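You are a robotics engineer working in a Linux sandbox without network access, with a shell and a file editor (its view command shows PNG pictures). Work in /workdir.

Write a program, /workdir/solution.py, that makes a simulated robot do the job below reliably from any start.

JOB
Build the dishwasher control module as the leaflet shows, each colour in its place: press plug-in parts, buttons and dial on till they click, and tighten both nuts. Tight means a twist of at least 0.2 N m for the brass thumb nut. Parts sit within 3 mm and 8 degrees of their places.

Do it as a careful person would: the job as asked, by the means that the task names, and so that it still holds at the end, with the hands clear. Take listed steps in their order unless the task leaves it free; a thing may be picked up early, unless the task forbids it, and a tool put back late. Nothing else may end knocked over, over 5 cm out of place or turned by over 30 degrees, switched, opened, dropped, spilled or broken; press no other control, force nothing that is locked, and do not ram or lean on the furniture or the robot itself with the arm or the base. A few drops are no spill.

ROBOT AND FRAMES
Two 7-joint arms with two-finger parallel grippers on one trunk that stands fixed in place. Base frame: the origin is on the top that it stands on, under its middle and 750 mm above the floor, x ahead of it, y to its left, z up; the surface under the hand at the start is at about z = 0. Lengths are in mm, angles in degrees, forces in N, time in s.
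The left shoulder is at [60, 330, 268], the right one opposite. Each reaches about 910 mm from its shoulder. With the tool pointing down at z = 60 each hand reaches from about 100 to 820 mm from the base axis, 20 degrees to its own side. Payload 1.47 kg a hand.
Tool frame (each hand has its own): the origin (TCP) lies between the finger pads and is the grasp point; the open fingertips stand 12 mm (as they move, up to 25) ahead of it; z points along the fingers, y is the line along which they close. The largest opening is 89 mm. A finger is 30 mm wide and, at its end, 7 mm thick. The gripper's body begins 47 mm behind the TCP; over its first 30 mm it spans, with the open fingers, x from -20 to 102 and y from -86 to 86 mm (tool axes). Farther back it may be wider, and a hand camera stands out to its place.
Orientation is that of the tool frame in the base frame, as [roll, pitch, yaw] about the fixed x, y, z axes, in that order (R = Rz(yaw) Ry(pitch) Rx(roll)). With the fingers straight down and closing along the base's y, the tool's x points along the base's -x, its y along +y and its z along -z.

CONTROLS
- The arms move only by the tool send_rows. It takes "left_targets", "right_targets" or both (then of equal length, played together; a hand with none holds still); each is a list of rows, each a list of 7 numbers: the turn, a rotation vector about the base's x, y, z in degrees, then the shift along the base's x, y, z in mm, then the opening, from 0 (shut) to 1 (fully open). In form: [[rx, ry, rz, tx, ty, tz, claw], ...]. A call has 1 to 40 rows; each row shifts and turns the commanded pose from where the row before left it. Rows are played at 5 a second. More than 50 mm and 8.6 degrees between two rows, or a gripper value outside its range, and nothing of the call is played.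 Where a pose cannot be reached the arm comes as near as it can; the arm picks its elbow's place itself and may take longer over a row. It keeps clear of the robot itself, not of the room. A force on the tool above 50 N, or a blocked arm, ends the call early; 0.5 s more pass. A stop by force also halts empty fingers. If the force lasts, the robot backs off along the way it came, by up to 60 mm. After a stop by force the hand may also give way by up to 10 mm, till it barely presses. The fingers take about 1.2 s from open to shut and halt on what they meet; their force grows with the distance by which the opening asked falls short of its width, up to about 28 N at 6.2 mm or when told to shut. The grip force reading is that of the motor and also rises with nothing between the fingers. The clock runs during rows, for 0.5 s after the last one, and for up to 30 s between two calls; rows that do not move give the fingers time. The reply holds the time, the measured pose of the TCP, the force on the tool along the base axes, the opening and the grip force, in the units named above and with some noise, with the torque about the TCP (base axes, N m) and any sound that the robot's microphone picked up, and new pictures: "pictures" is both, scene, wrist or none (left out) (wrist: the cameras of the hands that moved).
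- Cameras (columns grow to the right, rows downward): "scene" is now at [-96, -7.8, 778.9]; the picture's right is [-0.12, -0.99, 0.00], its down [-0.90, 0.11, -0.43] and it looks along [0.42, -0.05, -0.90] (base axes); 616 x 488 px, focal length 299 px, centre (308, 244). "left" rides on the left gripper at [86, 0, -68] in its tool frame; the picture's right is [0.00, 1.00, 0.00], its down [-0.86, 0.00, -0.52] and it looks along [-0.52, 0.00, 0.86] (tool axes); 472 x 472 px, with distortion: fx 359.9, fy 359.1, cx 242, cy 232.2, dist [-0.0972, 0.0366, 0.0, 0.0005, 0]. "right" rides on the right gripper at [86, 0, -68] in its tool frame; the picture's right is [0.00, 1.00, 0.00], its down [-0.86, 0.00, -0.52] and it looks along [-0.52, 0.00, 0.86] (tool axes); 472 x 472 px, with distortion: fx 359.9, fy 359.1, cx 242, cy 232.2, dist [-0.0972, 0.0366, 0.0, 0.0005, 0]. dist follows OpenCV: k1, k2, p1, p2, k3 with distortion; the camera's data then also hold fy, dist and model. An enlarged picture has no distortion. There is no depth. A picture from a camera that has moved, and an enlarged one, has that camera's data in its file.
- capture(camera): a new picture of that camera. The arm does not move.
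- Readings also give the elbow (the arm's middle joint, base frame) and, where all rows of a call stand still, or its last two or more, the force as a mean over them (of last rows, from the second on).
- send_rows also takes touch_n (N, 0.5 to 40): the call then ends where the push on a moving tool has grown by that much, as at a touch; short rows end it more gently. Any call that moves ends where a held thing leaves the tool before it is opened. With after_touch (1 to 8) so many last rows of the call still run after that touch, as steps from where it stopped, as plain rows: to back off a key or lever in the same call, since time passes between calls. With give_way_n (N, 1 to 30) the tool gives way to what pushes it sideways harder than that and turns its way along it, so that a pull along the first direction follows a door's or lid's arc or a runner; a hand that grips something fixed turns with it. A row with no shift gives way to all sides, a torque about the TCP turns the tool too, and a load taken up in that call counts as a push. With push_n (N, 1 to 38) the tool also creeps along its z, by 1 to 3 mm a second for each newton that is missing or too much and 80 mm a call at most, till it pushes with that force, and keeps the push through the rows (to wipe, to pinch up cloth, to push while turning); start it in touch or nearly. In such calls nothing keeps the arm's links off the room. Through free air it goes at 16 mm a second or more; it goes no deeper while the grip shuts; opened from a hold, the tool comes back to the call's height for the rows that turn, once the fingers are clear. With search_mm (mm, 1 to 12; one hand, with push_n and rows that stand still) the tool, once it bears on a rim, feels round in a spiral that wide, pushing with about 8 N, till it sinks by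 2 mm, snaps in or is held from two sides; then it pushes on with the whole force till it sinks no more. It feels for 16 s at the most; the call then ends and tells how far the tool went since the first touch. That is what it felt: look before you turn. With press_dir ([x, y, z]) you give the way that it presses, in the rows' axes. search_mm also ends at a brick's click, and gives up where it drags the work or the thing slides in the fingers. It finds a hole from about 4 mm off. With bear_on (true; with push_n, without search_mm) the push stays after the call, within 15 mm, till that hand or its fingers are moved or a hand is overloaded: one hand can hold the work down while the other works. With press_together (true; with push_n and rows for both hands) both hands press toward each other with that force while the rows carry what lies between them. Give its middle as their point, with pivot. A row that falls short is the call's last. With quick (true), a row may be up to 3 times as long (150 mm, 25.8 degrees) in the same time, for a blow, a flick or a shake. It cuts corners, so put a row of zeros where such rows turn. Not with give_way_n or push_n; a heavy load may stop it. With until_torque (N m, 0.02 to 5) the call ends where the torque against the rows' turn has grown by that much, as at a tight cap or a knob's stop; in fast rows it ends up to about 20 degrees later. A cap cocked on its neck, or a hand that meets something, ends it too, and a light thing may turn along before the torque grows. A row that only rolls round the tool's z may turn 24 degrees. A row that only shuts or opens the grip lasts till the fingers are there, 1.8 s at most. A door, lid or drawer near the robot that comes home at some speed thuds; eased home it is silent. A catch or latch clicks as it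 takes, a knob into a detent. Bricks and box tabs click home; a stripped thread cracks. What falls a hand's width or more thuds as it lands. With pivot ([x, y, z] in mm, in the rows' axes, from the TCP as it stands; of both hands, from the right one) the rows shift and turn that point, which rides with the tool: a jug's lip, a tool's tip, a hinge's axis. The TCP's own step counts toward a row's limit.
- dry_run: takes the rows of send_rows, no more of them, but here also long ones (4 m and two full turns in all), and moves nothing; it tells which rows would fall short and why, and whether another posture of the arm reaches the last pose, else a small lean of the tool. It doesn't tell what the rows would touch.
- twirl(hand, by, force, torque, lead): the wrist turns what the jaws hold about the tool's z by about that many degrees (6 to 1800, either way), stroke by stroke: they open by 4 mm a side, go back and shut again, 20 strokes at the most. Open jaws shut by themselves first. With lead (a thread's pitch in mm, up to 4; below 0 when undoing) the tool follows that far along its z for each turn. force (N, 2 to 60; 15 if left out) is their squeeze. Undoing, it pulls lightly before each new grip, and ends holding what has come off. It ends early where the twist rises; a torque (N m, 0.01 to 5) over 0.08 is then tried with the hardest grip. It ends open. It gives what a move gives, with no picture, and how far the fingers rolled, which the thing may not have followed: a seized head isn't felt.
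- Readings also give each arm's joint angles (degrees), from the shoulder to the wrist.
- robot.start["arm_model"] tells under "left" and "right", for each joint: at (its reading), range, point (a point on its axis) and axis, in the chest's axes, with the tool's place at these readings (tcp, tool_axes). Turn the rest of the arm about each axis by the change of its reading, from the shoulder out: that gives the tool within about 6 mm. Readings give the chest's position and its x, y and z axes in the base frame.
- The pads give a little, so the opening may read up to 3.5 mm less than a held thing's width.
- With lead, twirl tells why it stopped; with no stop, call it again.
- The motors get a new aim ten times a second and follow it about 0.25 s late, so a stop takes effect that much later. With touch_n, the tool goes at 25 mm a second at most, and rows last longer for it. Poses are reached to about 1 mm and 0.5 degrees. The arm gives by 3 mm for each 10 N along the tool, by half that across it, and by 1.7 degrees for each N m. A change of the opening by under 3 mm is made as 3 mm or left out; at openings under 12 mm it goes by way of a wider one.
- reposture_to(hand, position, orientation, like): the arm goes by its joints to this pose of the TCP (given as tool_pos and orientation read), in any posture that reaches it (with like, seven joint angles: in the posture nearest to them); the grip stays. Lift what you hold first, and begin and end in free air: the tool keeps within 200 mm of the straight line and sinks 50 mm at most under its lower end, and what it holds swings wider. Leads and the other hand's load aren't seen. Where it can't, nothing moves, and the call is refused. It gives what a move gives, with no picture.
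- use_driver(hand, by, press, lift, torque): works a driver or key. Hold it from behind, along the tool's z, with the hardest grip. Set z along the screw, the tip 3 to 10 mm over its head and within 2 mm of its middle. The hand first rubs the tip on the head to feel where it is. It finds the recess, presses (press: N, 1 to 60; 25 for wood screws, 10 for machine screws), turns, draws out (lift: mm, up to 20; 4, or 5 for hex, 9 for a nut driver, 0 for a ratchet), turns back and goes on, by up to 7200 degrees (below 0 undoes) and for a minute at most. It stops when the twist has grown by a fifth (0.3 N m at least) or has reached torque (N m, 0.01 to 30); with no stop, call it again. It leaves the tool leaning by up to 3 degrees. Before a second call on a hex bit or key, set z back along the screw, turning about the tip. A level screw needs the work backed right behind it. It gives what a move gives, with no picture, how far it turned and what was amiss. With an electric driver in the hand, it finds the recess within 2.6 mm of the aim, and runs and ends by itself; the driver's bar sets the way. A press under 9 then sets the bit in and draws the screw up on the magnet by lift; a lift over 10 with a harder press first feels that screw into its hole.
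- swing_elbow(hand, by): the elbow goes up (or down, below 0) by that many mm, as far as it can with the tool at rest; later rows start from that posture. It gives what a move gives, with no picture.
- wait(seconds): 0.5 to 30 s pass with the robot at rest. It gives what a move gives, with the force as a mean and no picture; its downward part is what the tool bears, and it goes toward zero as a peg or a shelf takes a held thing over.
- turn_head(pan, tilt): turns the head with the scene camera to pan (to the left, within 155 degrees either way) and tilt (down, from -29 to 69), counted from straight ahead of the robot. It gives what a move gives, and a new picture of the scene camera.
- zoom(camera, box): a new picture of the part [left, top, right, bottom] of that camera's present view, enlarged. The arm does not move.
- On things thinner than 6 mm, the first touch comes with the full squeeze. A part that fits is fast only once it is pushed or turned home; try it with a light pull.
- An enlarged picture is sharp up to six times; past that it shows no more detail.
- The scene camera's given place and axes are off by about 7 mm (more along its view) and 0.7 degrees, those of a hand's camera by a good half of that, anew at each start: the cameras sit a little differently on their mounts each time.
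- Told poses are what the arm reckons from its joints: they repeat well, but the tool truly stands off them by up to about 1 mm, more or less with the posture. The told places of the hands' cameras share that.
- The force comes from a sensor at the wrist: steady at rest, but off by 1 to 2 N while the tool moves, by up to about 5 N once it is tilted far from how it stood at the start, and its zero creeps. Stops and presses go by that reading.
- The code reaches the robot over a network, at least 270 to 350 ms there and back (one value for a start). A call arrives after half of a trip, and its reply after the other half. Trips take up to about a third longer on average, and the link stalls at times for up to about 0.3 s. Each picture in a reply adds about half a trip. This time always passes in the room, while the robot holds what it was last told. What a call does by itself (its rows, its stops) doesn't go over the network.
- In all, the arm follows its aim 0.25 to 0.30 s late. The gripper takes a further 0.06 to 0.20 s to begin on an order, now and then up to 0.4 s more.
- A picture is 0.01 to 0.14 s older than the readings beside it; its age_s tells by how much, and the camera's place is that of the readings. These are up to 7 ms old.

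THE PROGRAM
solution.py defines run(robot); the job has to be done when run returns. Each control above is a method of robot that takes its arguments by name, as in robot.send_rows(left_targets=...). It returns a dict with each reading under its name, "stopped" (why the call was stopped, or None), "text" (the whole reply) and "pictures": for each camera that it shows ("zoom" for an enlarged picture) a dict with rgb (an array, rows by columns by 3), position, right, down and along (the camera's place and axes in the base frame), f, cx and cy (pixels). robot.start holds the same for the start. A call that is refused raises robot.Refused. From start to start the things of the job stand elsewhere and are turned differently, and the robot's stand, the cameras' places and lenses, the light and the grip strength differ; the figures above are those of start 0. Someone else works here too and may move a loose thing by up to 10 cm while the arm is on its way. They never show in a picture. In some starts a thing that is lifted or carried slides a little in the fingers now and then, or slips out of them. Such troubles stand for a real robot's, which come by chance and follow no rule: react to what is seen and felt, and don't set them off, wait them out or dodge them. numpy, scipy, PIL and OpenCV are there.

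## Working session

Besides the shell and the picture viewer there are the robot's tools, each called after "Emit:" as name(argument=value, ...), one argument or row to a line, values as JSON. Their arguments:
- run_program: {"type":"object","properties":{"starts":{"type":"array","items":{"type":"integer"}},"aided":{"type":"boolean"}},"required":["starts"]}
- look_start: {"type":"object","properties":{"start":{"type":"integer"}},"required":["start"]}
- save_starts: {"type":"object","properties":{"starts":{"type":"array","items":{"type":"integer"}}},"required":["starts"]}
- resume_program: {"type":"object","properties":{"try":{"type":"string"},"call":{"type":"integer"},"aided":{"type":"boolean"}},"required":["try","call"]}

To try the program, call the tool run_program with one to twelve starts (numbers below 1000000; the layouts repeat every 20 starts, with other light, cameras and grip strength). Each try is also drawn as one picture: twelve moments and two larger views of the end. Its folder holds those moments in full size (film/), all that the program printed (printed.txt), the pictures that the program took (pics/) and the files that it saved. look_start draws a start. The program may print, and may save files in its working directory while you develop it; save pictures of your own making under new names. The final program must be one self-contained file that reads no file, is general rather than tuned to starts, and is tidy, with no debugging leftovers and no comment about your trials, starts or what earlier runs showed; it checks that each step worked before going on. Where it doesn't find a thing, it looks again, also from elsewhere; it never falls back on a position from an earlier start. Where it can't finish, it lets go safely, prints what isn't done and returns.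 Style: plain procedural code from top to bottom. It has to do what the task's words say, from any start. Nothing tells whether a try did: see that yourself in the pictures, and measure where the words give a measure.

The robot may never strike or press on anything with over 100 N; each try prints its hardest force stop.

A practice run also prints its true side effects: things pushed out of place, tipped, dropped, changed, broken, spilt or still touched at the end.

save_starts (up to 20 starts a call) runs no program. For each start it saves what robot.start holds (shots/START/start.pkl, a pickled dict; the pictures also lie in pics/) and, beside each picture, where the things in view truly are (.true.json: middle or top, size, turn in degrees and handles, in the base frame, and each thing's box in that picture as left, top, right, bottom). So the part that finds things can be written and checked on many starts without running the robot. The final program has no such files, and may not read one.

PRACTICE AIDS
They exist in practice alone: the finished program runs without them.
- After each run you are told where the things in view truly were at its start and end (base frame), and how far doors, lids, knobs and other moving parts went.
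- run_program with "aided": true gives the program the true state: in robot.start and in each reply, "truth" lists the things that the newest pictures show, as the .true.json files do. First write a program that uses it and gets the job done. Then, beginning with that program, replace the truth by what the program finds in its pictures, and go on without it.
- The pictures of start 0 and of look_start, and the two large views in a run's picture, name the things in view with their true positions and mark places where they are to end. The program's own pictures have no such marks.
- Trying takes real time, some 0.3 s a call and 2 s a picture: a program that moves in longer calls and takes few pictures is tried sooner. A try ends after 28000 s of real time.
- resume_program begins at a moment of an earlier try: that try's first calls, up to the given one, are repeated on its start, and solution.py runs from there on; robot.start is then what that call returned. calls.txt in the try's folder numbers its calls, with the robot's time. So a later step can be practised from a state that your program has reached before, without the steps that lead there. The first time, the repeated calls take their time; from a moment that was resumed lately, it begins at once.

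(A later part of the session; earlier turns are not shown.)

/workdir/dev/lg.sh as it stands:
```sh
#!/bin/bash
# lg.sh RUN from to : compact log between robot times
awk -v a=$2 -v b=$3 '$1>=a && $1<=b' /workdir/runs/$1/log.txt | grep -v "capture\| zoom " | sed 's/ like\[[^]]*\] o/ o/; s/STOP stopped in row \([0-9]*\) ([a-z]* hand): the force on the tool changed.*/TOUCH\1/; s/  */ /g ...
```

```bash
cd /workdir && echo S0; dev/lg.sh 017_start0 155 173 190; dev/lg.sh 017_start0 235 256 190; echo S7; dev/lg.sh 017_start7 145 159 190; dev/lg.sh 017_start7 300 316 190; echo S11;  dev/lg.sh 017_start11 645 660 190; echo S13;  dev/lg.sh 017_start13 1066 1081 190
```

```text
S0
 155.8 #72 l repo 0 [320. 164.6 109.8] az-0 t-0.3 j[ 32. -20. 0. 159. 1. 42. 32.] o 88.7 
 155.8 #72 reposture_to EXC Refused it found no way there; nothing moved {position: array([249., 290., 128.]), like: array([-34., -79., 49., 172., 48., 84., -28.])}
 157.7 #73 l send 3 [320. 164.6 151. ] az-0 t-0.2 F[-0.1, 0.7, 0.1] o 88.7 
 159.9 #74 l repo 0 [249.1 289.4 149.9] az0 t0.2 j[-32. -76. 42. 170. 41. 84. -25.] o 88.7 
 161.2 #75 l send 2 [249.6 290.5 128.4] az0 t-0.3 F[0.0, 0.5, 0.1] o 88.7 
 161.2 look_again board q0.63 [250.5 290.1 8.7] yaw-89.9 lean0.1
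 161.2 dry ok
 161.2 dry ok
 161.2 plan_grip board cost 7.2 left fit gap8 [250.5 290. 43.6] az0 t-0.1
 165.2 #77 l send 1 [249.6 290.4 128.5] az0 t-0.2 F[-0.1, 0.6, 0.1] o 50.0 
 167.5 #78 l send 4 [250.5 289.7 75.8] az0 t-0.3 F[-0.2, 0.7, 0.0] o 50.0 
 168.7 #79 l send 7 {touch_n: 4} [250.6 289.7 72.6] az0 t-0.3 F[0.0, 0.5, -0.4] o 50.0 
 169.9 #80 l send 1 [250.7 289.7 72.8] az0 t-0.2 F[0.0, 0.6, -0.2] o 50.0 
 171.8 #81 l send 5 [250.2 289.5 158.5] az0 t-0.2 F[-0.2, 0.6, -0.2] o 50.0 
 171.8 PRINT Setback: the fingers didnt get hold of the board
 171.8 == ROUND (board, 0, 0, 18)
 235.9 #107 l send 3 [320.1 165.2 199.9] az0 t0.0 F[-0.1, 0.4, -0.2] o 88.7 
 235.9 #107 reposture_to EXC Refused it found no way there; nothing moved {position: array([250., 290., 200.]), like: array([-37., -77., 36., 163., 35., 92., 153.])}
 238.5 #108 l repo 0 [285.2 227.8 199.7] az86 t-2.9 j[ -4. -51. 23. 159. 22. 71. 90.] o 88.7 
 238.5 #108 reposture_to EXC Refused it found no way there; nothing moved {position: array([250., 290., 200.]), like: array([-37., -77., 36., 163., 35., 92., 153.])}
 241.1 #109 l repo 0 [320.2 164.9 200.3] az0 t0.0 j[ 32. -31. 1. 150. 0. 61. 32.] o 88.7 
 241.1 #109 reposture_to EXC Refused it found no way there; nothing moved {position: array([250., 290., 200.]), like: array([-37., -77., 36., 163., 35., 92., 153.])}
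 243.1 #110 l send 4 [320.1 165.4 259.9] az0 t0.0 F[-0.2, 0.7, -0.2] o 88.7 
 246.5 #111 l repo 0 [249.5 290.2 259.9] az180 t-0.2 j[-40. -74. 29. 153. 28. 98. 153.] o 88.7 
 248.7 #112 l send 5 [250.4 289.4 127.3] az180 t0.2 F[-0.3, 0.7, 0.1] o 88.7 
 248.7 look_again board q0.67 [250.4 289.9 8.3] yaw-89.9 lean0.2
 248.7 dry ok
 248.7 dry ok
 248.7 plan_grip board cost 7.6 left fit gap8 [250.5 289.9 43.2] az180 t0.2
 252.3 #114 l send 1 [250.4 289.5 127.2] az180 t0.2 F[-0.5, 0.7, 0.0] o 50.0 
 254.3 #115 l send 4 [250.2 289.9 89.1] az180 t0.2 F[-0.2, 0.5, 0.1] o 50.0 
 254.3 PRINT Setback: the left hand didnt get where it was sent
 254.3 == ROUND (board, 0, 0, 18)
 254.3 dry ok
 254.3 dry ok
 254.3 plan_grip board cost 9.4 right fit gap8 [250.5 289.9 43.2] az180 t0.2
S7
 147.4 #68 l repo 0 [251.2 291.3 127.8] az-0 t-0.1 j[-25. -69. 40. 173. 39. 74. -20.] o 88.8 
 147.4 look_again board q0.66 [250.8 289.9 8.7] yaw-90.1 lean0.0
 147.4 dry ok
 147.4 dry ok
 147.4 plan_grip board cost 6.7 left fit gap8 [250.8 289.9 43.6] az-0 t-0.0
 151.3 #70 l send 1 [250.9 291.3 127.9] az0 t-0.1 F[-0.1, 0.1, 0.2] o 49.9 
 153.5 #71 l send 4 [250.7 289.9 75.4] az0 t-0.1 F[-0.1, 0.1, 0.4] o 49.9 
 154.7 #72 l send 7 {touch_n: 4} [250.8 289.9 73.2] az0 t-0.1 F[0.0, 0.0, 0.3] o 49.9 
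 155.8 #73 l send 1 [250.9 289.9 73.3] az0 t-0.1 F[0.0, 0.2, 0.3] o 49.9 
 158.4 #74 l send 5 [250.6 288.9 158.5] az0 t-0.1 F[0.0, 0.1, 0.3] o 49.9 
 158.4 PRINT Setback: the fingers didnt get hold of the board
 158.4 == ROUND (board, 0, 0, 18)
 301.7 #133 l send 5 [348.7 342.8 127.1] az-90 t0.0 F[0.0, 0.0, 0.2] o 49.9 
 301.7 identify [349. 343.] -> relay q0.81 [348.7 342.3 19.4] yaw90.5 lean0.3
 301.7 plan_grip relay cost 0.0 left fit gap5 [348.7 342.3 41.7] az-90 t0.0
 304.5 #135 l send 1 [348.7 342.9 127.1] az-90 t0.0 F[0.0, 0.0, 0.3] o 25.9 
 306.2 #136 l send 4 [348.3 342.1 73.2] az-90 t0.0 F[-0.1, 0.0, 0.3] o 25.9 
 308.5 #137 l send 7 {touch_n: 4} [349.8 342.3 48.2] az-90 t0.0 F[0.0, 0.1, 0.4] o 25.9 
 310.1 #138 l send 4 {touch_n: 4} [348.8 342.3 41.3] az-90 t0.0 F[0.0, 0.1, 0.4] o 25.9 
 311.8 #139 l send 1 [348.8 342.3 41.3] az-90 t0.0 F[0.0, 0.1, 0.3] o 0.0 
 313.4 #140 l send 1 [348.8 342.3 41.3] az-90 t0.0 F[0.0, 0.1, 0.3] o 25.9 
 315.2 #141 l send 5 [348.1 342.2 126.3] az-90 t0.0 F[0.0, 0.2, 0.2] o 25.9 
 315.2 PRINT Setback: the fingers didnt get hold of the relay
 315.2 == ROUND (relay, -72, 42, 22)
 315.2 plan_grip relay cost 1.6 left tip gap5 [316.5 469.4 28.8] az48 t-10.0
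S11
 645.4 #316 l send 1 [278.7 -70.9 55.9] az175 t-0.6 F[-0.1, 0.6, -0.1] o 18.0 
 645.4 add_to_unit DONE (white plug, 32, 42, 22) clicked True
 647.2 #317 l send 5 [278.4 -70.4 141.5] az175 t-0.6 F[-0.1, 0.7, -0.5] o 18.0 
 647.2 == ROUND (blue plug, 58, 42, 22)
 647.2 plan_grip blue plug cost 73.3 left tip gap5 [494.5 254.8 27. ] az-68 t3.0
 649.3 #318 l repo 0 [386.6 92.5 126.9] az234 t1.2 j[ 41. -5. -6. 141. 1. 43. -91.] o 18.0 
 651.0 #319 l repo 0 [495.4 254.8 112.6] az-68 t3.0 j[ 7. 4. 2. 134. 4. 41. -62.] o 18.0 
 651.0 identify [492. 260.] -> blue plug q0.86 [492.3 260.1 6. ] yaw23.6 lean89.5
 651.0 plan_grip blue plug cost 72.3 left tip gap5 [494.8 254.5 26.9] az-66 t3.0
 653.5 #321 l send 1 [494.9 254.5 112.6] az-68 t2.9 F[0.4, 0.6, 0.0] o 24.0 
 655.1 #322 l send 4 [494.5 254.9 58. ] az-66 t3.1 F[0.2, 0.6, 0.1] o 24.0 
 656.4 #323 l send 7 {touch_n: 4} [495.2 254.6 56.2] az-66 t3.1 F[0.0, 0.6, 0.0] o 24.0 TOUCH3
 657.4 #324 l send 1 [495.5 254.6 56.4] az-66 t3.1 F[-0.1, 0.6, -0.1] o 24.0 
 659.3 #325 l send 5 [494.3 254.9 140.8] az-66 t3.1 F[0.3, 0.9, 0.5] o 24.0 
 659.3 PRINT Setback: the fingers didnt get hold of the blue plug
 659.3 == ROUND (blue plug, 58, 42, 22)
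S13
 1067.0 #493 r repo 0 [379.6 -49.6 117.8] az150 t-0.2 j[ 38. 1. 3. 136. -0. 44. -109.] o 18.0 
 1067.0 identify [380. -50.] -> blue plug q0.91 [378.2 -54.6 9. ] yaw150.7 lean0.7
 1067.0 plan_grip blue plug cost 0.1 right fit gap5 [378.2 -54.6 33.3] az151 t0.0
 1069.3 #495 r send 1 [379.8 -50.5 118.2] az150 t-0.2 F[0.8, -0.2, -0.1] o 21.9 
 1071.0 #496 r send 4 [378.3 -54.9 65.9] az151 t0.1 F[1.0, -0.1, -0.1] o 21.9 
 1073.5 #497 r send 7 {touch_n: 4} [378.8 -54.7 39.1] az151 t-0.1 F[0.9, -0.2, 0.0] o 21.9 
 1075.0 #498 r send 3 {touch_n: 4} [377.7 -54. 33.2] az150 t0.3 F[0.9, -0.1, -0.1] o 21.9 
 1076.5 #499 r send 1 [377.7 -53.9 33.3] az150 t0.3 F[1.1, -0.1, 0.2] o 0.0 
 1078.0 #500 r send 1 [377.7 -53.9 33.2] az150 t0.3 F[0.9, 0.0, 0.2] o 21.9 
 1080.0 #501 r send 5 [377.1 -54.4 118.2] az150 t0.3 F[0.8, -0.1, -0.3] o 21.9 
 1080.0 PRINT Setback: the fingers didnt get hold of the blue plug
 1080.0 == ROUND (blue plug, 58, 42, 22)
```

```bash
cd /workdir && wc -l dev/sol/* && cat dev/lg.sh && cat dev/sol/z_debug*
```

```text
  273 dev/sol/a_model.py
  257 dev/sol/b_vision.py
  282 dev/sol/c_search.py
  161 dev/sol/d_reach.py
  171 dev/sol/e_move.py
  138 dev/sol/f_stock.py
  246 dev/sol/g_handle.py
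  192 dev/sol/h_fit.py
   75 dev/sol/i_run.py
   82 dev/sol/z_debug.py
 1877 total
#!/bin/bash
# lg.sh RUN from to : compact log between robot times
awk -v a=$2 -v b=$3 '$1>=a && $1<=b' /workdir/runs/$1/log.txt | grep -v "capture\| zoom " | sed 's/ like\[[^]]*\] o/ o/; s/STOP stopped in row \([0-9]*\) ([a-z]* hand): the force on the tool changed.*/TOUCH\1/; s/  */ /g; s/ ([0-9.]*s)//; s/'"'"'//g; s/ Tz-\?0.0[0-2]\? / /' | cut -c1-${4:-170}


# ---- dev only
import time as _time, pickle as _pickle, builtins as _b, traceback as _tb
np.set_printoptions(precision=1, suppress=True, linewidth=250)
def log(*a):
    with open("log.txt", "a") as f: f.write(f"{STATE.get('reading', {}).get('clock', 0):7.1f} " + " ".join(str(x) for x in a) + "\n")
def print(*a):
    log("PRINT", *a); _b.print(round(STATE["reading"]["clock"]), *a)
def _pt(T): return f"{T[:3, 3]} az{azimuth_of(T):.0f} t{tilt_of(T):.1f}"
def _pp(T): return f"{T[:3, 3]} yaw{heading(T[:3, 0]):.1f} lean{lean_of(T):.1f}"
def _tw(T): return np.r_[T[:3, 3], Rotation.from_matrix(T[:3, :3]).as_rotvec(degrees=True)]
_N = [0]; _PICS = []
_call = call
def call(control, **a):
    _N[0] += 1
    try: r = _call(control, **a)
    except Exception as e:
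        _N[0] -= not isinstance(e, Setback)
        log(f"#{_N[0]}", control, "EXC", type(e).__name__, str(e)[:200], {k: np.round(v) for k, v in a.items() if k in ("position", "like")})
        if isinstance(e, Setback): log("    at", [_pt(tool_pose(h)) for h in STATE["out"]], STATE["reading"].get("stopped"), STATE["reading"].get("heard"))
        raise
    if control == "dry_run":
        _N[0] -= 1; log("    dry", "NO" if "no clear" in r["text"] else "ok"); return r
    h = a.get("hand") or ("left" if "left_targets" in a else "right" if "right_targets" in a else None)
    if h:
        o = {k: v for k, v in a.items() if k in ("touch_n", "push_n", "search_mm", "until_torque")}
        extra = f"j{np.round(joints_of(h))} like{np.round(a['like'])}" if "like" in a else f"F{r[h + '_force']} Tz{r[h + '_wrist_torque'][2]}"
        log(f"#{_N[0]}", h[0], control[:4], len(a.get(h + "_targets", [])), o or "", _pt(tool_pose(h)), extra, "o", r[h + "_opening"], r.get("heard") or "", "STOP " + r["stopped"][:75] if r["stopped"] else "")
    for c in r.get("pictures", {}).values():
        c = dict(c); c["rgb"] = cv2.imencode(".jpg", c["rgb"], [cv2.IMWRITE_JPEG_QUALITY, 97, cv2.IMWRITE_JPEG_SAMPLING_FACTOR, cv2.IMWRITE_JPEG_SAMPLING_FACTOR_444])[1]
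        st = {k: STATE[k] for k in ("mount", "unit", "trays", "load", "steps", "calibrated", "things", "fallen", "built")}; st["built"] = {k: st["built"][k] for k in ("size", "solids")}
        with open("pics.pkl", "ab") as f: _pickle.dump((_N[0], a["camera"], {k: v for k, v in STATE["reading"].items() if k not in ("pictures", "text", "arm_model")}, c, st), f)
        log(f"#{_N[0]}", control, a["camera"])
    return r
def _spy(name, show):
    f = globals()[name]
    def g(*a, **k):
        t = _time.process_time(); r = f(*a, **k); s = show(r, *a, **k)
        if s: log("   ", name, s, f"({_time.process_time() - t:.1f}s)")
        return r
    globals()[name] = g
_spy("identify", lambda r, v, p, *a: f"{np.round(p[:2])} -> " + (f"{r['name']} q{r['quality']:.2f} {_pp(r['pose'])}" if r else "None"))
_spy("surety", lambda r, n, v, q, p: f"{n} {q:.2f} {r:.2f} {_pp(p)}")
_spy("find_large", lambda r, n, v: f"{n} " + (_pp(r) if r is not None else "None"))
_spy("calibrate", lambda r, h, *a: f"{h} q{r[0]:.2f} {_pp(r[1])} mount {_tw(STATE['mount'][h])}")
_spy("plan_grip", lambda r, t, *a: f"{t['name']} cost {r['cost']:.1f} " + (f"{r['hand']} {r['aim']} gap{r['gap']} {_pt(r['tool'])}" if "hand" in r else ""))
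_spy("plan_setting_down", lambda r, l: f"cost {r['cost']:.1f} " + (_pt(r["tool"]) if "hand" in r else ""))
_spy("measure_unit", lambda r, *a: _pp(STATE["unit"]))
_spy("add_to_unit", lambda r, s: f"DONE {s} clicked {STATE['clicked']}")
_spy("seated_tool", lambda r, *a: _pt(r))
_Q = []
_fit_flat = fit_flat
def fit_flat(*a, **k):
    r = _fit_flat(*a, **k); _Q.append(r[0]); return r
_refine = refine; _R = []
def refine(*a, **k):
    r = _refine(*a, **k); _R.append(r); return r
_check_hold = check_hold
def check_hold(view):
    _R.clear(); old = STATE["load"]["hold"]
    try: _check_hold(view)
    finally:
        d = lambda p: _tw(inverse(view["tool"]) @ p @ inverse(old) @ shift(*old[:3, 3])) - np.r_[old[:3, 3], 0, 0, 0]
        s = best_of(_R[1:], _R[0][1]); log("    check_hold", STATE["load"]["name"], f"q{_R[0][0]:.2f}", d(_R[0][1]), f"slid q{s[0]:.2f}", d(s[1]))
_check_seat = check_seat
def check_seat(view, step):
    old = seat_of(step)
    try: _check_seat(view, step)
    finally: log("    check_seat", step[0], f"q{_Q[-1]:.2f}", _tw(inverse(old) @ seat_of(step))[[0, 1, 5]])
_spy("look_again", lambda r, h, t, e: None if is_small(t["name"]) else f"{t['name']} q{_Q[-1]:.2f} {_pp(t['pose'])}")
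_work_on = work_on
def work_on(step):
    log("== ROUND", step)
    if step[0] == STOP_AT or STATE["reading"]["clock"] > CAP: raise KeyboardInterrupt
    _work_on(step)
_run = run
STOP_AT = None; CAP = 2200
def run(robot):
    try: _run(robot)
    except KeyboardInterrupt: pass
    except Exception: log(_tb.format_exc()); _b.print(_tb.format_exc()[-600:])
```

```bash
cd /workdir && cat dev/sol/a_model* dev/sol/d_reach*
```

```text
"""Builds the dishwasher control module in the order of its leaflet.

Things are found with the hand cameras by fitting their edges. Lengths are in mm, angles in
degrees, and a pose is a 4 x 4 matrix in the base frame.
"""
from collections import Counter
from functools import lru_cache
from itertools import product

import cv2
import numpy as np
from scipy.spatial.transform import Rotation


# ---------------------------------------------------------------------------------------------
# The kit
# ---------------------------------------------------------------------------------------------

def box(x, y, width, depth, low, high):
    """An upright block; with low equal to high, a flat rectangular mark."""
    return x, y, width, depth, low, high, False


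def disc(x, y, radius, low, high):
    """An upright cylinder; with low equal to high, a flat round mark."""
    return x, y, 2 * radius, 2 * radius, low, high, True


# Small parts about their middles. "marked" is the end (1 top, -1 bottom) that bears a mark or a
# hole, "bare" is how much of the lower end the fingers leave free.
PARTS = {
    "relay": dict(size=(20, 16, 22), marked=1, bare=8, solids=[box(0, 0, 19.7, 15.7, -10.8, 10.8)]),
    "fuse": dict(size=(12, 12, 18), marked=0, bare=8,
                 solids=[disc(0, 0, 6, -7.6, 8.3), disc(0, 0, 6, -6, -6), disc(0, 0, 5, -9, -7.6),
                         disc(0, 0, 3, 9.2, 9.2)]),
    "buzzer": dict(size=(18, 18, 17), marked=1, bare=8, solids=[disc(0, 0, 9, -8.2, 8.2)]),
    "display": dict(size=(46, 20, 22), marked=0, bare=8,
                    solids=[box(0, 0, 45.7, 19.7, -10.8, 10.8), box(0, 0, 42, 16, 11, 11)]),
    "plug": dict(size=(14, 12, 18), marked=1, bare=8, solids=[box(0, 0, 13.8, 11.8, -8.9, 8.9)]),
    "nut": dict(size=(26, 26, 15), marked=0, bare=3,
                solids=[disc(0, 0, 12.7, -2.5, 6.7), disc(0, 0, 3.2, 7.5, 7.5), disc(0, 0, 8, -7.5, -2.5)]),
    "cap": dict(size=(18, 18, 13), marked=-1, bare=3, solids=[disc(0, 0, 9, -6.2, 5.8)]),
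    "dial": dict(size=(28, 28, 18), marked=-1, bare=3, solids=[disc(0, 0, 13.8, -8.7, 8.2)]),
}

# The leaflet's steps: a part's name, and where its foot is to stand in the housing's frame.
PLUG_INS = [("relay", -72, 42, 22), ("relay", -38, 42, 22), ("relay", -4, 42, 22),
            ("fuse", -76, 0, 22), ("fuse", -46, 0, 22), ("buzzer", 48, 0, 22), ("display", 42, -42, 22),
            ("white plug", 32, 42, 22), ("blue plug", 58, 42, 22), ("yellow plug", 84, 42, 22)]
NUTS = [("nut", -108, 10, 50), ("nut", 108, 10, 50)]
KNOBS = [("blue cap", -90, -42, 50.5), ("white cap", -62, -42, 50.5), ("red cap", -34, -42, 50.5),
         ("green cap", -6, -42, 50.5), ("dial", 92, -42, 50.5)]
STEPS = [("board", 0, 0, 18), *PLUG_INS, ("fascia", 0, 0, 24), *NUTS, *KNOBS]

# Colour ranges: hue (degrees), saturation, brightness (0 to 255).
COLOURS = {
    "relay": ((10, 42), (.45, 1), (70, 255)), "fuse": ((-12, 26), (.35, 1), (35, 255)),
    "buzzer": ((-180, 180), (0, .5), (0, 105)), "display": ((-180, 180), (0, .3), (95, 255)),
    "nut": ((25, 62), (.3, 1), (50, 255)), "dial": ((-180, 180), (0, .35), (45, 255)),
    "white": ((-180, 180), (0, .28), (106, 255)), "blue": ((-165, -115), (.4, 1), (50, 255)),
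    "yellow": ((44, 75), (.45, 1), (80, 255)), "red": ((-18, 14), (.55, 1), (60, 255)),
    "green": ((95, 170), (.35, 1), (45, 255)),
}


def socket(name, x, y):
    width, depth, _ = PARTS[name.split()[-1]]["size"]
    is_round = width == depth
    return [(x, y, width + 5.4 + .6 * is_round, depth + 5.4 + .6 * is_round, 2, 10, is_round)]


# Large things about the middles of their undersides. Those that are carried have a "grip": where
# the fingertips go, with the heading of the camera beside them and the width between them.
STUDS = [(x, y) for _, x, y, _ in NUTS]
STEMS = [(x, y) for _, x, y, _ in KNOBS]
STUD_SOLIDS = [disc(x, y, 7, 6, 18) for x, y in STUDS] + [disc(x, y, 3, 18, 58) for x, y in STUDS]
LARGE = {
    "housing": dict(size=(280, 160), solids=(
        [box(0, 0, 280, 160, 0, 6)]
        + [box(0, y, 264, 2.8, 6, 24) for y in (-70.6, 70.6)]
        + [box(x, 0, 2.8, 144, 6, 24) for x in (-130.6, 130.6)]
        + [box(0, y, 200, 4, 6, 18) for y in (-42, 0, 42)] + STUD_SOLIDS)),
    "board": dict(size=(240, 120), grip=(0, 0, 10), heading=90, width=34, solids=(
        [box(0, 0, 240, 120, 0, 2), box(0, 0, 34, 20, 2, 25), box(0, 0, 18, 28, 2, 21)]
        + [solid for name, x, y, _ in PLUG_INS for solid in socket(name, x, y)]
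        + [disc(x, y, 3.5, 2, 2) for x, y in STUDS] + [disc(80, y, 3.5, 2, 12) for y in (6, -8)]
        + [box(x, y, 12, 12, 2, 6.7) for x, y in STEMS] + [disc(x, y, 5, 6.7, 31.5) for x, y in STEMS]
        + [disc(x, y, 3, 31.5, 42 if x > 0 else 39) for x, y in STEMS])),
    "fascia": dict(size=(264, 144), grip=(0, 8, 29), heading=0, width=12, solids=(
        [box(0, 0, 264, 144, 0, 26), box(0, 8, 95.5, 11.6, 34, 41), box(42, -42, 44, 18, 26, 26)]
        + [disc(x, y, 3.5, 26, 26) for x, y in STUDS] + [disc(x, y, 6.4, 26, 26) for x, y in STEMS])),
    "tray": dict(size=(280, 250), solids=(
        [box(0, 0, 280, 250, 0, 8)]
        + [box(0, y, 280, 5, 8, 11) for y in (-122.5, 122.5)]
        + [box(x, 0, 5, 250, 8, 11) for x in (-137.5, 137.5)])),
}
TRAY_TOP = 8
TRAY_RIM = 11
THREAD_PITCH = 1.0
THREAD_LENGTH = 6.0

# ---------------------------------------------------------------------------------------------
# The robot, and what the program knows as it goes
# ---------------------------------------------------------------------------------------------

HANDS = ("left", "right")
FULL_OPENING = 88.7
CAMERA_PLACE = np.array([86.4, 0, -67.5])
CAMERA_AXES = np.array([[0, 1, 0], [-.857, 0, -.5153], [-.5153, 0, .857]]).T

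STATE = {}


class Setback(Exception):
    """A step went wrong in a way that looking again and retrying may mend."""


# ---------------------------------------------------------------------------------------------
# Geometry
# ---------------------------------------------------------------------------------------------

def turn(axis, angle):
    pose = np.eye(4)
    pose[:3, :3] = Rotation.from_euler(axis, angle, degrees=True).as_matrix()
    return pose


def shift(x, y, z):
    pose = np.eye(4)
    pose[:3, 3] = x, y, z
    return pose


def inverse(pose):
    return np.linalg.inv(pose)


def carry(pose, points):
    return np.asarray(points, float) @ pose[:3, :3].T + pose[:3, 3]


def nudged(pose, step, axes):
    """The pose shifted by step[:3] and turned about its own origin by step[3:], along these axes."""
    moved = pose.copy()
    moved[:3, :3] = Rotation.from_rotvec(axes @ step[3:], degrees=True).as_matrix() @ pose[:3, :3]
    moved[:3, 3] += axes @ step[:3]
    return moved


def wrap(angle):
    return (angle + 180) % 360 - 180


def heading(vector):
    return np.degrees(np.arctan2(vector[1], vector[0]))


def lean_of(pose):
    """The angle between a thing's own z and the vertical."""
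    return np.degrees(np.arccos(np.clip(pose[2, 2], -1, 1)))


def raised(pose, height):
    return shift(0, 0, height) @ pose


def turn_between(pose, goal):
    """The rotation vector that turns a pose into the goal, or rows of them."""
    rotation = goal[..., :3, :3] @ np.swapaxes(pose[..., :3, :3], -1, -2)
    return Rotation.from_matrix(rotation).as_rotvec(degrees=True)


def laid_flat(pose, z):
    return shift(*pose[:2, 3], z) @ turn("z", heading(pose[:3, 0]))


def apart(pose, other):
    return np.linalg.norm(pose[:3, 3] - other[:3, 3])


def alike(pose, other, distance, angle):
    return apart(pose, other) < distance and np.linalg.norm(turn_between(pose, other)) < angle


def pointing(azimuth, tilt=0):
    """The tool's attitude: fingers down, camera toward the azimuth, camera side raised by the tilt."""
    return turn("z", azimuth) @ turn("y", -tilt) @ turn("x", 180)


def azimuth_of(tool):
    return heading(tool[:3, 1]) + 90


def tilt_of(tool):
    return np.degrees(np.arctan2(tool[2, 0], -tool[2, 2]))


def tip_length(opening):
    """How far the fingertips stand ahead of the TCP."""
    return 25.4 - 9.5 * ((opening - 18) / 70.7) ** 2


def spec_of(name):
    """What is known of a kind of thing; the "unit" is the housing with all that has been fitted."""
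    if name == "unit":
        return STATE["built"]
    return LARGE[name] if name in LARGE else PARTS[name.split()[-1]]


def is_small(name):
    return name.split()[-1] in PARTS


def is_round(name):
    return spec_of(name)["solids"][0][6]


def extent(name, pose, direction):
    """How long a small part is in this direction."""
    size, along = spec_of(name)["size"], np.abs(np.asarray(direction) @ pose[:3, :3])
    return size[0] * np.hypot(*along[:2]) + size[2] * along[2] if is_round(name) else along @ size


def make_shape(solids, spacing):
    """Points and tangents along all edges of the solids."""
    points, tangents = [], []
    for x, y, width, depth, low, high, rounded in solids:
        ends = []
        corners = [(x + a * width / 2, y + b * depth / 2) for a, b in ((-1, -1), (1, -1), (1, 1), (-1, 1))]
        for z in {low, high}:
            if rounded:
                angles = np.linspace(0, 2 * np.pi, max(8, int(np.pi * width / spacing)), endpoint=False)
                cos, sin = np.cos(angles), np.sin(angles)
                points += list(np.c_[x + width / 2 * cos, y + width / 2 * sin, z + 0 * cos])
                tangents += list(np.c_[-sin, cos, 0 * cos])
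            else:
                ends += [((*corners[k - 1], z), (*corners[k], z)) for k in range(4)]
        if not rounded:
            ends += [((*corner, low), (*corner, high)) for corner in corners]
        for start, end in np.array(ends, float):
            length = np.linalg.norm(end - start)
            count = int(length / spacing) if length > 4.5 else 0
            points += [start + (end - start) * (k + 1) / (count + 1) for k in range(count)]
            tangents += [(end - start) / max(length, 1)] * count
    return dict(solids=np.array(solids, float), points=np.array(points), tangents=np.array(tangents),
                spacing=spacing)


def shape_of(name):
    spec = spec_of(name)
    if "shape" not in spec:
        spec["shape"] = make_shape(spec["solids"], 1.5 if is_small(name) else 5)
    return spec["shape"]


def hidden(points, eye, solids):
    """Which of the points the solids hide from the eye."""
    solids = solids[solids[:, 5] > solids[:, 4]]
    ray = (eye - points)[:, None] + 1e-9
    middle = np.c_[solids[:, :2], (solids[:, 4] + solids[:, 5]) / 2]
    half = np.c_[solids[:, 2:4], solids[:, 5] - solids[:, 4]] / 2 - .1
    offset = points[:, None] - middle
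    first, second = (-half - offset) / ray, (half - offset) / ray
    enter, leave = np.minimum(first, second).max(2), np.maximum(first, second).min(2)
    a = (ray[..., :2] ** 2).sum(2)
    b = (ray[..., :2] * offset[..., :2]).sum(2)
    root = np.sqrt(np.maximum(b * b - a * ((offset[..., :2] ** 2).sum(2) - half[:, 0] ** 2), 0))
    rounded = solids[:, 6] > 0
    enter = np.where(rounded, np.maximum(enter, (-b - root) / a), enter)
    leave = np.where(rounded, np.minimum(leave, (-b + root) / a), leave)
    return (leave > np.maximum(enter, 0)).any(1)


# ---------------------------------------------------------------------------------------------
# Choosing poses that the arms reach and that have room
# ---------------------------------------------------------------------------------------------

ELBOW_SIDES = np.array([0, 60, -60, 120, -120, 180, -180, 230, -230])
JOINT_MARGINS = np.array([25, 20, 30, 12, 30, 20, 25])
HOVER = 85
CLUTTER_HEIGHT = 280
BARRED = 100


def shoulder_of(hand):
    return carry(STATE["chest"], STATE["arms"][hand]["point"][0])


def joints_of(hand):
    return np.array(STATE["reading"][hand + "_joint angles"], float)


def arm_frames(hand, joints):
    """For rows of joint angles: the tool's poses, and the joints' places and axes."""
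    model, frames, places, axes = STATE["arms"][hand], np.tile(STATE["chest"], (len(joints), 1, 1)), [], []
    for point, axis, angles in zip(model["point"], model["axis"], (joints - model["at"]).T):
        places.append(frames[:, :3] @ np.r_[point, 1])
        axes.append(frames[:, :3, :3] @ axis)
        step = np.tile(np.eye(4), (len(joints), 1, 1))
        step[:, :3, :3] = Rotation.from_rotvec(np.outer(angles, axis), degrees=True).as_matrix()
        step[:, :3, 3] = point - step[:, :3, :3] @ point
        frames = frames @ step
    tool = shift(*model["tcp"])
    tool[:3, :3] = np.transpose(model["tool_axes"])
    return frames @ tool, np.stack(places, 1), np.stack(axes, 1)


def wrist_offsets(hand, tools):
    return tools[:, :3, 3] - 200 * tools[:, :3, 2] - shoulder_of(hand)


def solve_arm(hand, tools, joints, sides=None):
    """Joint angles for these tool poses, with the elbow so far to the side, and what each falls short by."""
    across = np.cross((0, 0, 1), wrist_offsets(hand, tools))
    across /= np.linalg.norm(across, axis=1, keepdims=True)
    for _ in range(30):
        now, places, axes = arm_frames(hand, joints)
        side = ((places[:, 3] - shoulder_of(hand)) * across).sum(1)
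        sides = side if sides is None else sides
        miss = np.c_[(tools - now)[:, :3, 3], 200 * np.radians(turn_between(now, tools)), .3 * (sides - side)]
        swing = np.cross(axes, places[:, 3:4] - places) @ across[:, :, None] * (np.arange(7) < 3)[:, None]
        slopes = np.concatenate([np.cross(axes, now[:, None, :3, 3] - places), 200 * axes, .3 * swing], 2)
        normal = slopes @ slopes.transpose(0, 2, 1) + 50 * np.eye(7)
        step = np.degrees(np.linalg.solve(normal, slopes @ miss[..., None]))[..., 0]
        joints = joints + step * 15 / np.maximum(np.abs(step).max(1, keepdims=True), 15)
    return joints, np.linalg.norm(miss[:, :6], axis=1)


def room_maps(leaving=None):
    """What the hands keep clear of: known heights, the same with a margin, and depth into the clutter."""
    things = [thing for thing in STATE["things"] + STATE["trays"] if thing is not leaving]
    if STATE["unit"] is not None:
        things.append(dict(name="unit", pose=STATE["unit"]))
    heights = height_map(things)
    for place, radius, top in [(np.zeros(2), 35, 800)] + [(shoulder_of(hand), 60, 330) for hand in HANDS]:
        heights[distances_from(place) < 66] = 20
        heights[distances_from(place) < radius] = top
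    return dict(heights=heights, close=grown(heights, 2), wide=grown(heights, 10) + 4,
                clutter=depth_inside(grown(depth_inside(STATE["clutter"]) > 10, 26) > 0))


def block_points(low, high, spacing):
    lines = [np.linspace(a, b, int(np.ceil(abs(b - a) / spacing)) + 1) for a, b in zip(low, high)]
    return np.stack(np.meshgrid(*lines), -1).reshape(-1, 3)


@lru_cache
def hand_points(width, gap):
    """Points through the fingers, as they open from this width by the gap a side, and through the rest."""
    inner, outer, tip = width / 2, width / 2 + gap, tip_length(width)
    finger = np.vstack([block_points((-15, inner, tip - back), (15, outer + 7 + back / 6, tip - back), 4)
                        for back in (0, 10, 20)])
    wrist = block_points((-55, -55, -150), (55, 55, -78), 16)
    body = [block_points((-20, -outer - 30, -77), (20, outer + 30, tip - 34), 16),
            block_points((20, -22, -95), (110, 22, -50), 16), wrist[np.hypot(*wrist[:, :2].T) < 58]]
    return np.vstack([finger, finger * (1, -1, 1)]), np.vstack(body)


def crowding(room, points, heights="wide"):
    """The cost of having these points, or each row of them, where they are."""
    cells = cells_of(points)
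    intrusion = (room["clutter"][cells] * (points[..., 2] < CLUTTER_HEIGHT)).max(-1)
    intrusion = np.maximum(intrusion - 10 * (heights == "close"), 0)
    return BARRED * (points[..., 2] < room[heights][cells]).any(-1) + np.minimum(intrusion ** 2 / 8, 50 + intrusion / 4)


def hand_crowding(room, tool, width, gap):
    fingers, body = hand_points(round(width), gap)
    return max(crowding(room, carry(tool, fingers), "close"), crowding(room, carry(tool, body)))


def link_points(places):
    """Points round the lower forearm and the wrist, for rows of joint places."""
    middles = [places[:, 5] + share * (places[:, end] - places[:, 5]) for end, share in product((3, 6), (0, .2, .4))]
    around = np.array([(40, 0, -20), (-40, 0, -20), (0, 40, -20), (0, -40, -20), (0, 0, -55)])
    return (np.stack(middles, 1)[:, :, None] + around).reshape(len(places), -1, 3)


def postures(hand, tools, room, hover):
    """For each tool pose, the cost of the best posture for it and for hovering over it, and the latter."""
    model, count = STATE["arms"][hand], len(ELBOW_SIDES)
    sense, (lowest, highest) = model["axis"][0][2], np.transpose(model["range"])
    bearings = heading(wrist_offsets(hand, tools).T)
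    joints = np.repeat([(sense * bearing, -25, 0, 140, 0, 60, sense * wrap(bearing - azimuth_of(tool)))
                        for bearing, tool in zip(bearings, tools)], count, 0)
    sides = np.tile(ELBOW_SIDES, len(tools))
    costs = np.abs(sides) / 60
    for lift in (0, hover):
        joints, short = solve_arm(hand, raised(np.repeat(tools, count, 0), lift), joints, sides)
        if lift == 0:
            joints[:, 6] = wrap(joints[:, 6])
            costs += crowding(room, link_points(arm_frames(hand, joints)[1]))
        margins = np.minimum(joints - lowest, highest - joints)
        costs += (np.maximum(JOINT_MARGINS - margins, 0) ** 2).sum(1) / 80 + BARRED * (margins.min(1) < 2) + 10 * short
    costs += np.abs(joints - joints_of(hand)).sum(1) / 150
    best = costs.reshape(-1, count).argmin(1) + count * np.arange(len(tools))
    return costs[best], joints[best]


def keeps_off_itself(hand, tool):
    """Whether the robot takes a pose near its own columns; it can be asked while the other hand is parked."""
    if any(who == hand and alike(tool, pose, 8, 6) for who, pose in STATE["refusals"]):
        return False
    if STATE["out"] - {hand} or min(np.hypot(*(tool[:3, 3] - shoulder_of(side))[:2]) for side in HANDS) > 240:
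        return True
    for pose in (tool, raised(tool, HOVER)):
        row = [*turn_between(tool_pose(hand), pose), *(pose - tool_pose(hand))[:3, 3], STATE["claw"][hand]]
        if "no clear posture" in call("dry_run", **{hand + "_targets": [list(map(float, row))]})["text"]:
            STATE["refusals"].append((hand, tool))
            return False
    return True


def cheapest(hand, options, room, best=None):
    """Of options with a tool pose, a width, a gap and a cost, the one that costs least all told."""
    best, rated = best or dict(cost=BARRED), []
    for option in options:
        if option["cost"] >= best["cost"]:
            continue
        tool = option["tool"]
        failures = sum(who == hand and alike(raised(tool, (pose - tool)[2, 3]), pose, 15, 20)
                       for who, pose in STATE["failures"])
        stretch = max(0, np.linalg.norm(wrist_offsets(hand, tool[None])) - 620) / 8
        cost = option["cost"] + 15 * failures + stretch + hand_crowding(room, tool, option["width"], option["gap"])
        rated.append(dict(option, hand=hand, cost=cost))
    rated.sort(key=lambda option: option["cost"])
    while rated and rated[0]["cost"] < best["cost"] - 2:
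        batch, rated = rated[:24], rated[24:]
        costs, joints = postures(hand, np.array([option["tool"] for option in batch]), room, HOVER)
        costs += [option["cost"] for option in batch]
        for index in np.argsort(costs):
            if costs[index] < best["cost"] and keeps_off_itself(hand, batch[index]["tool"]):
                best = dict(batch[index], cost=costs[index], joints=joints[index])
    return best
```

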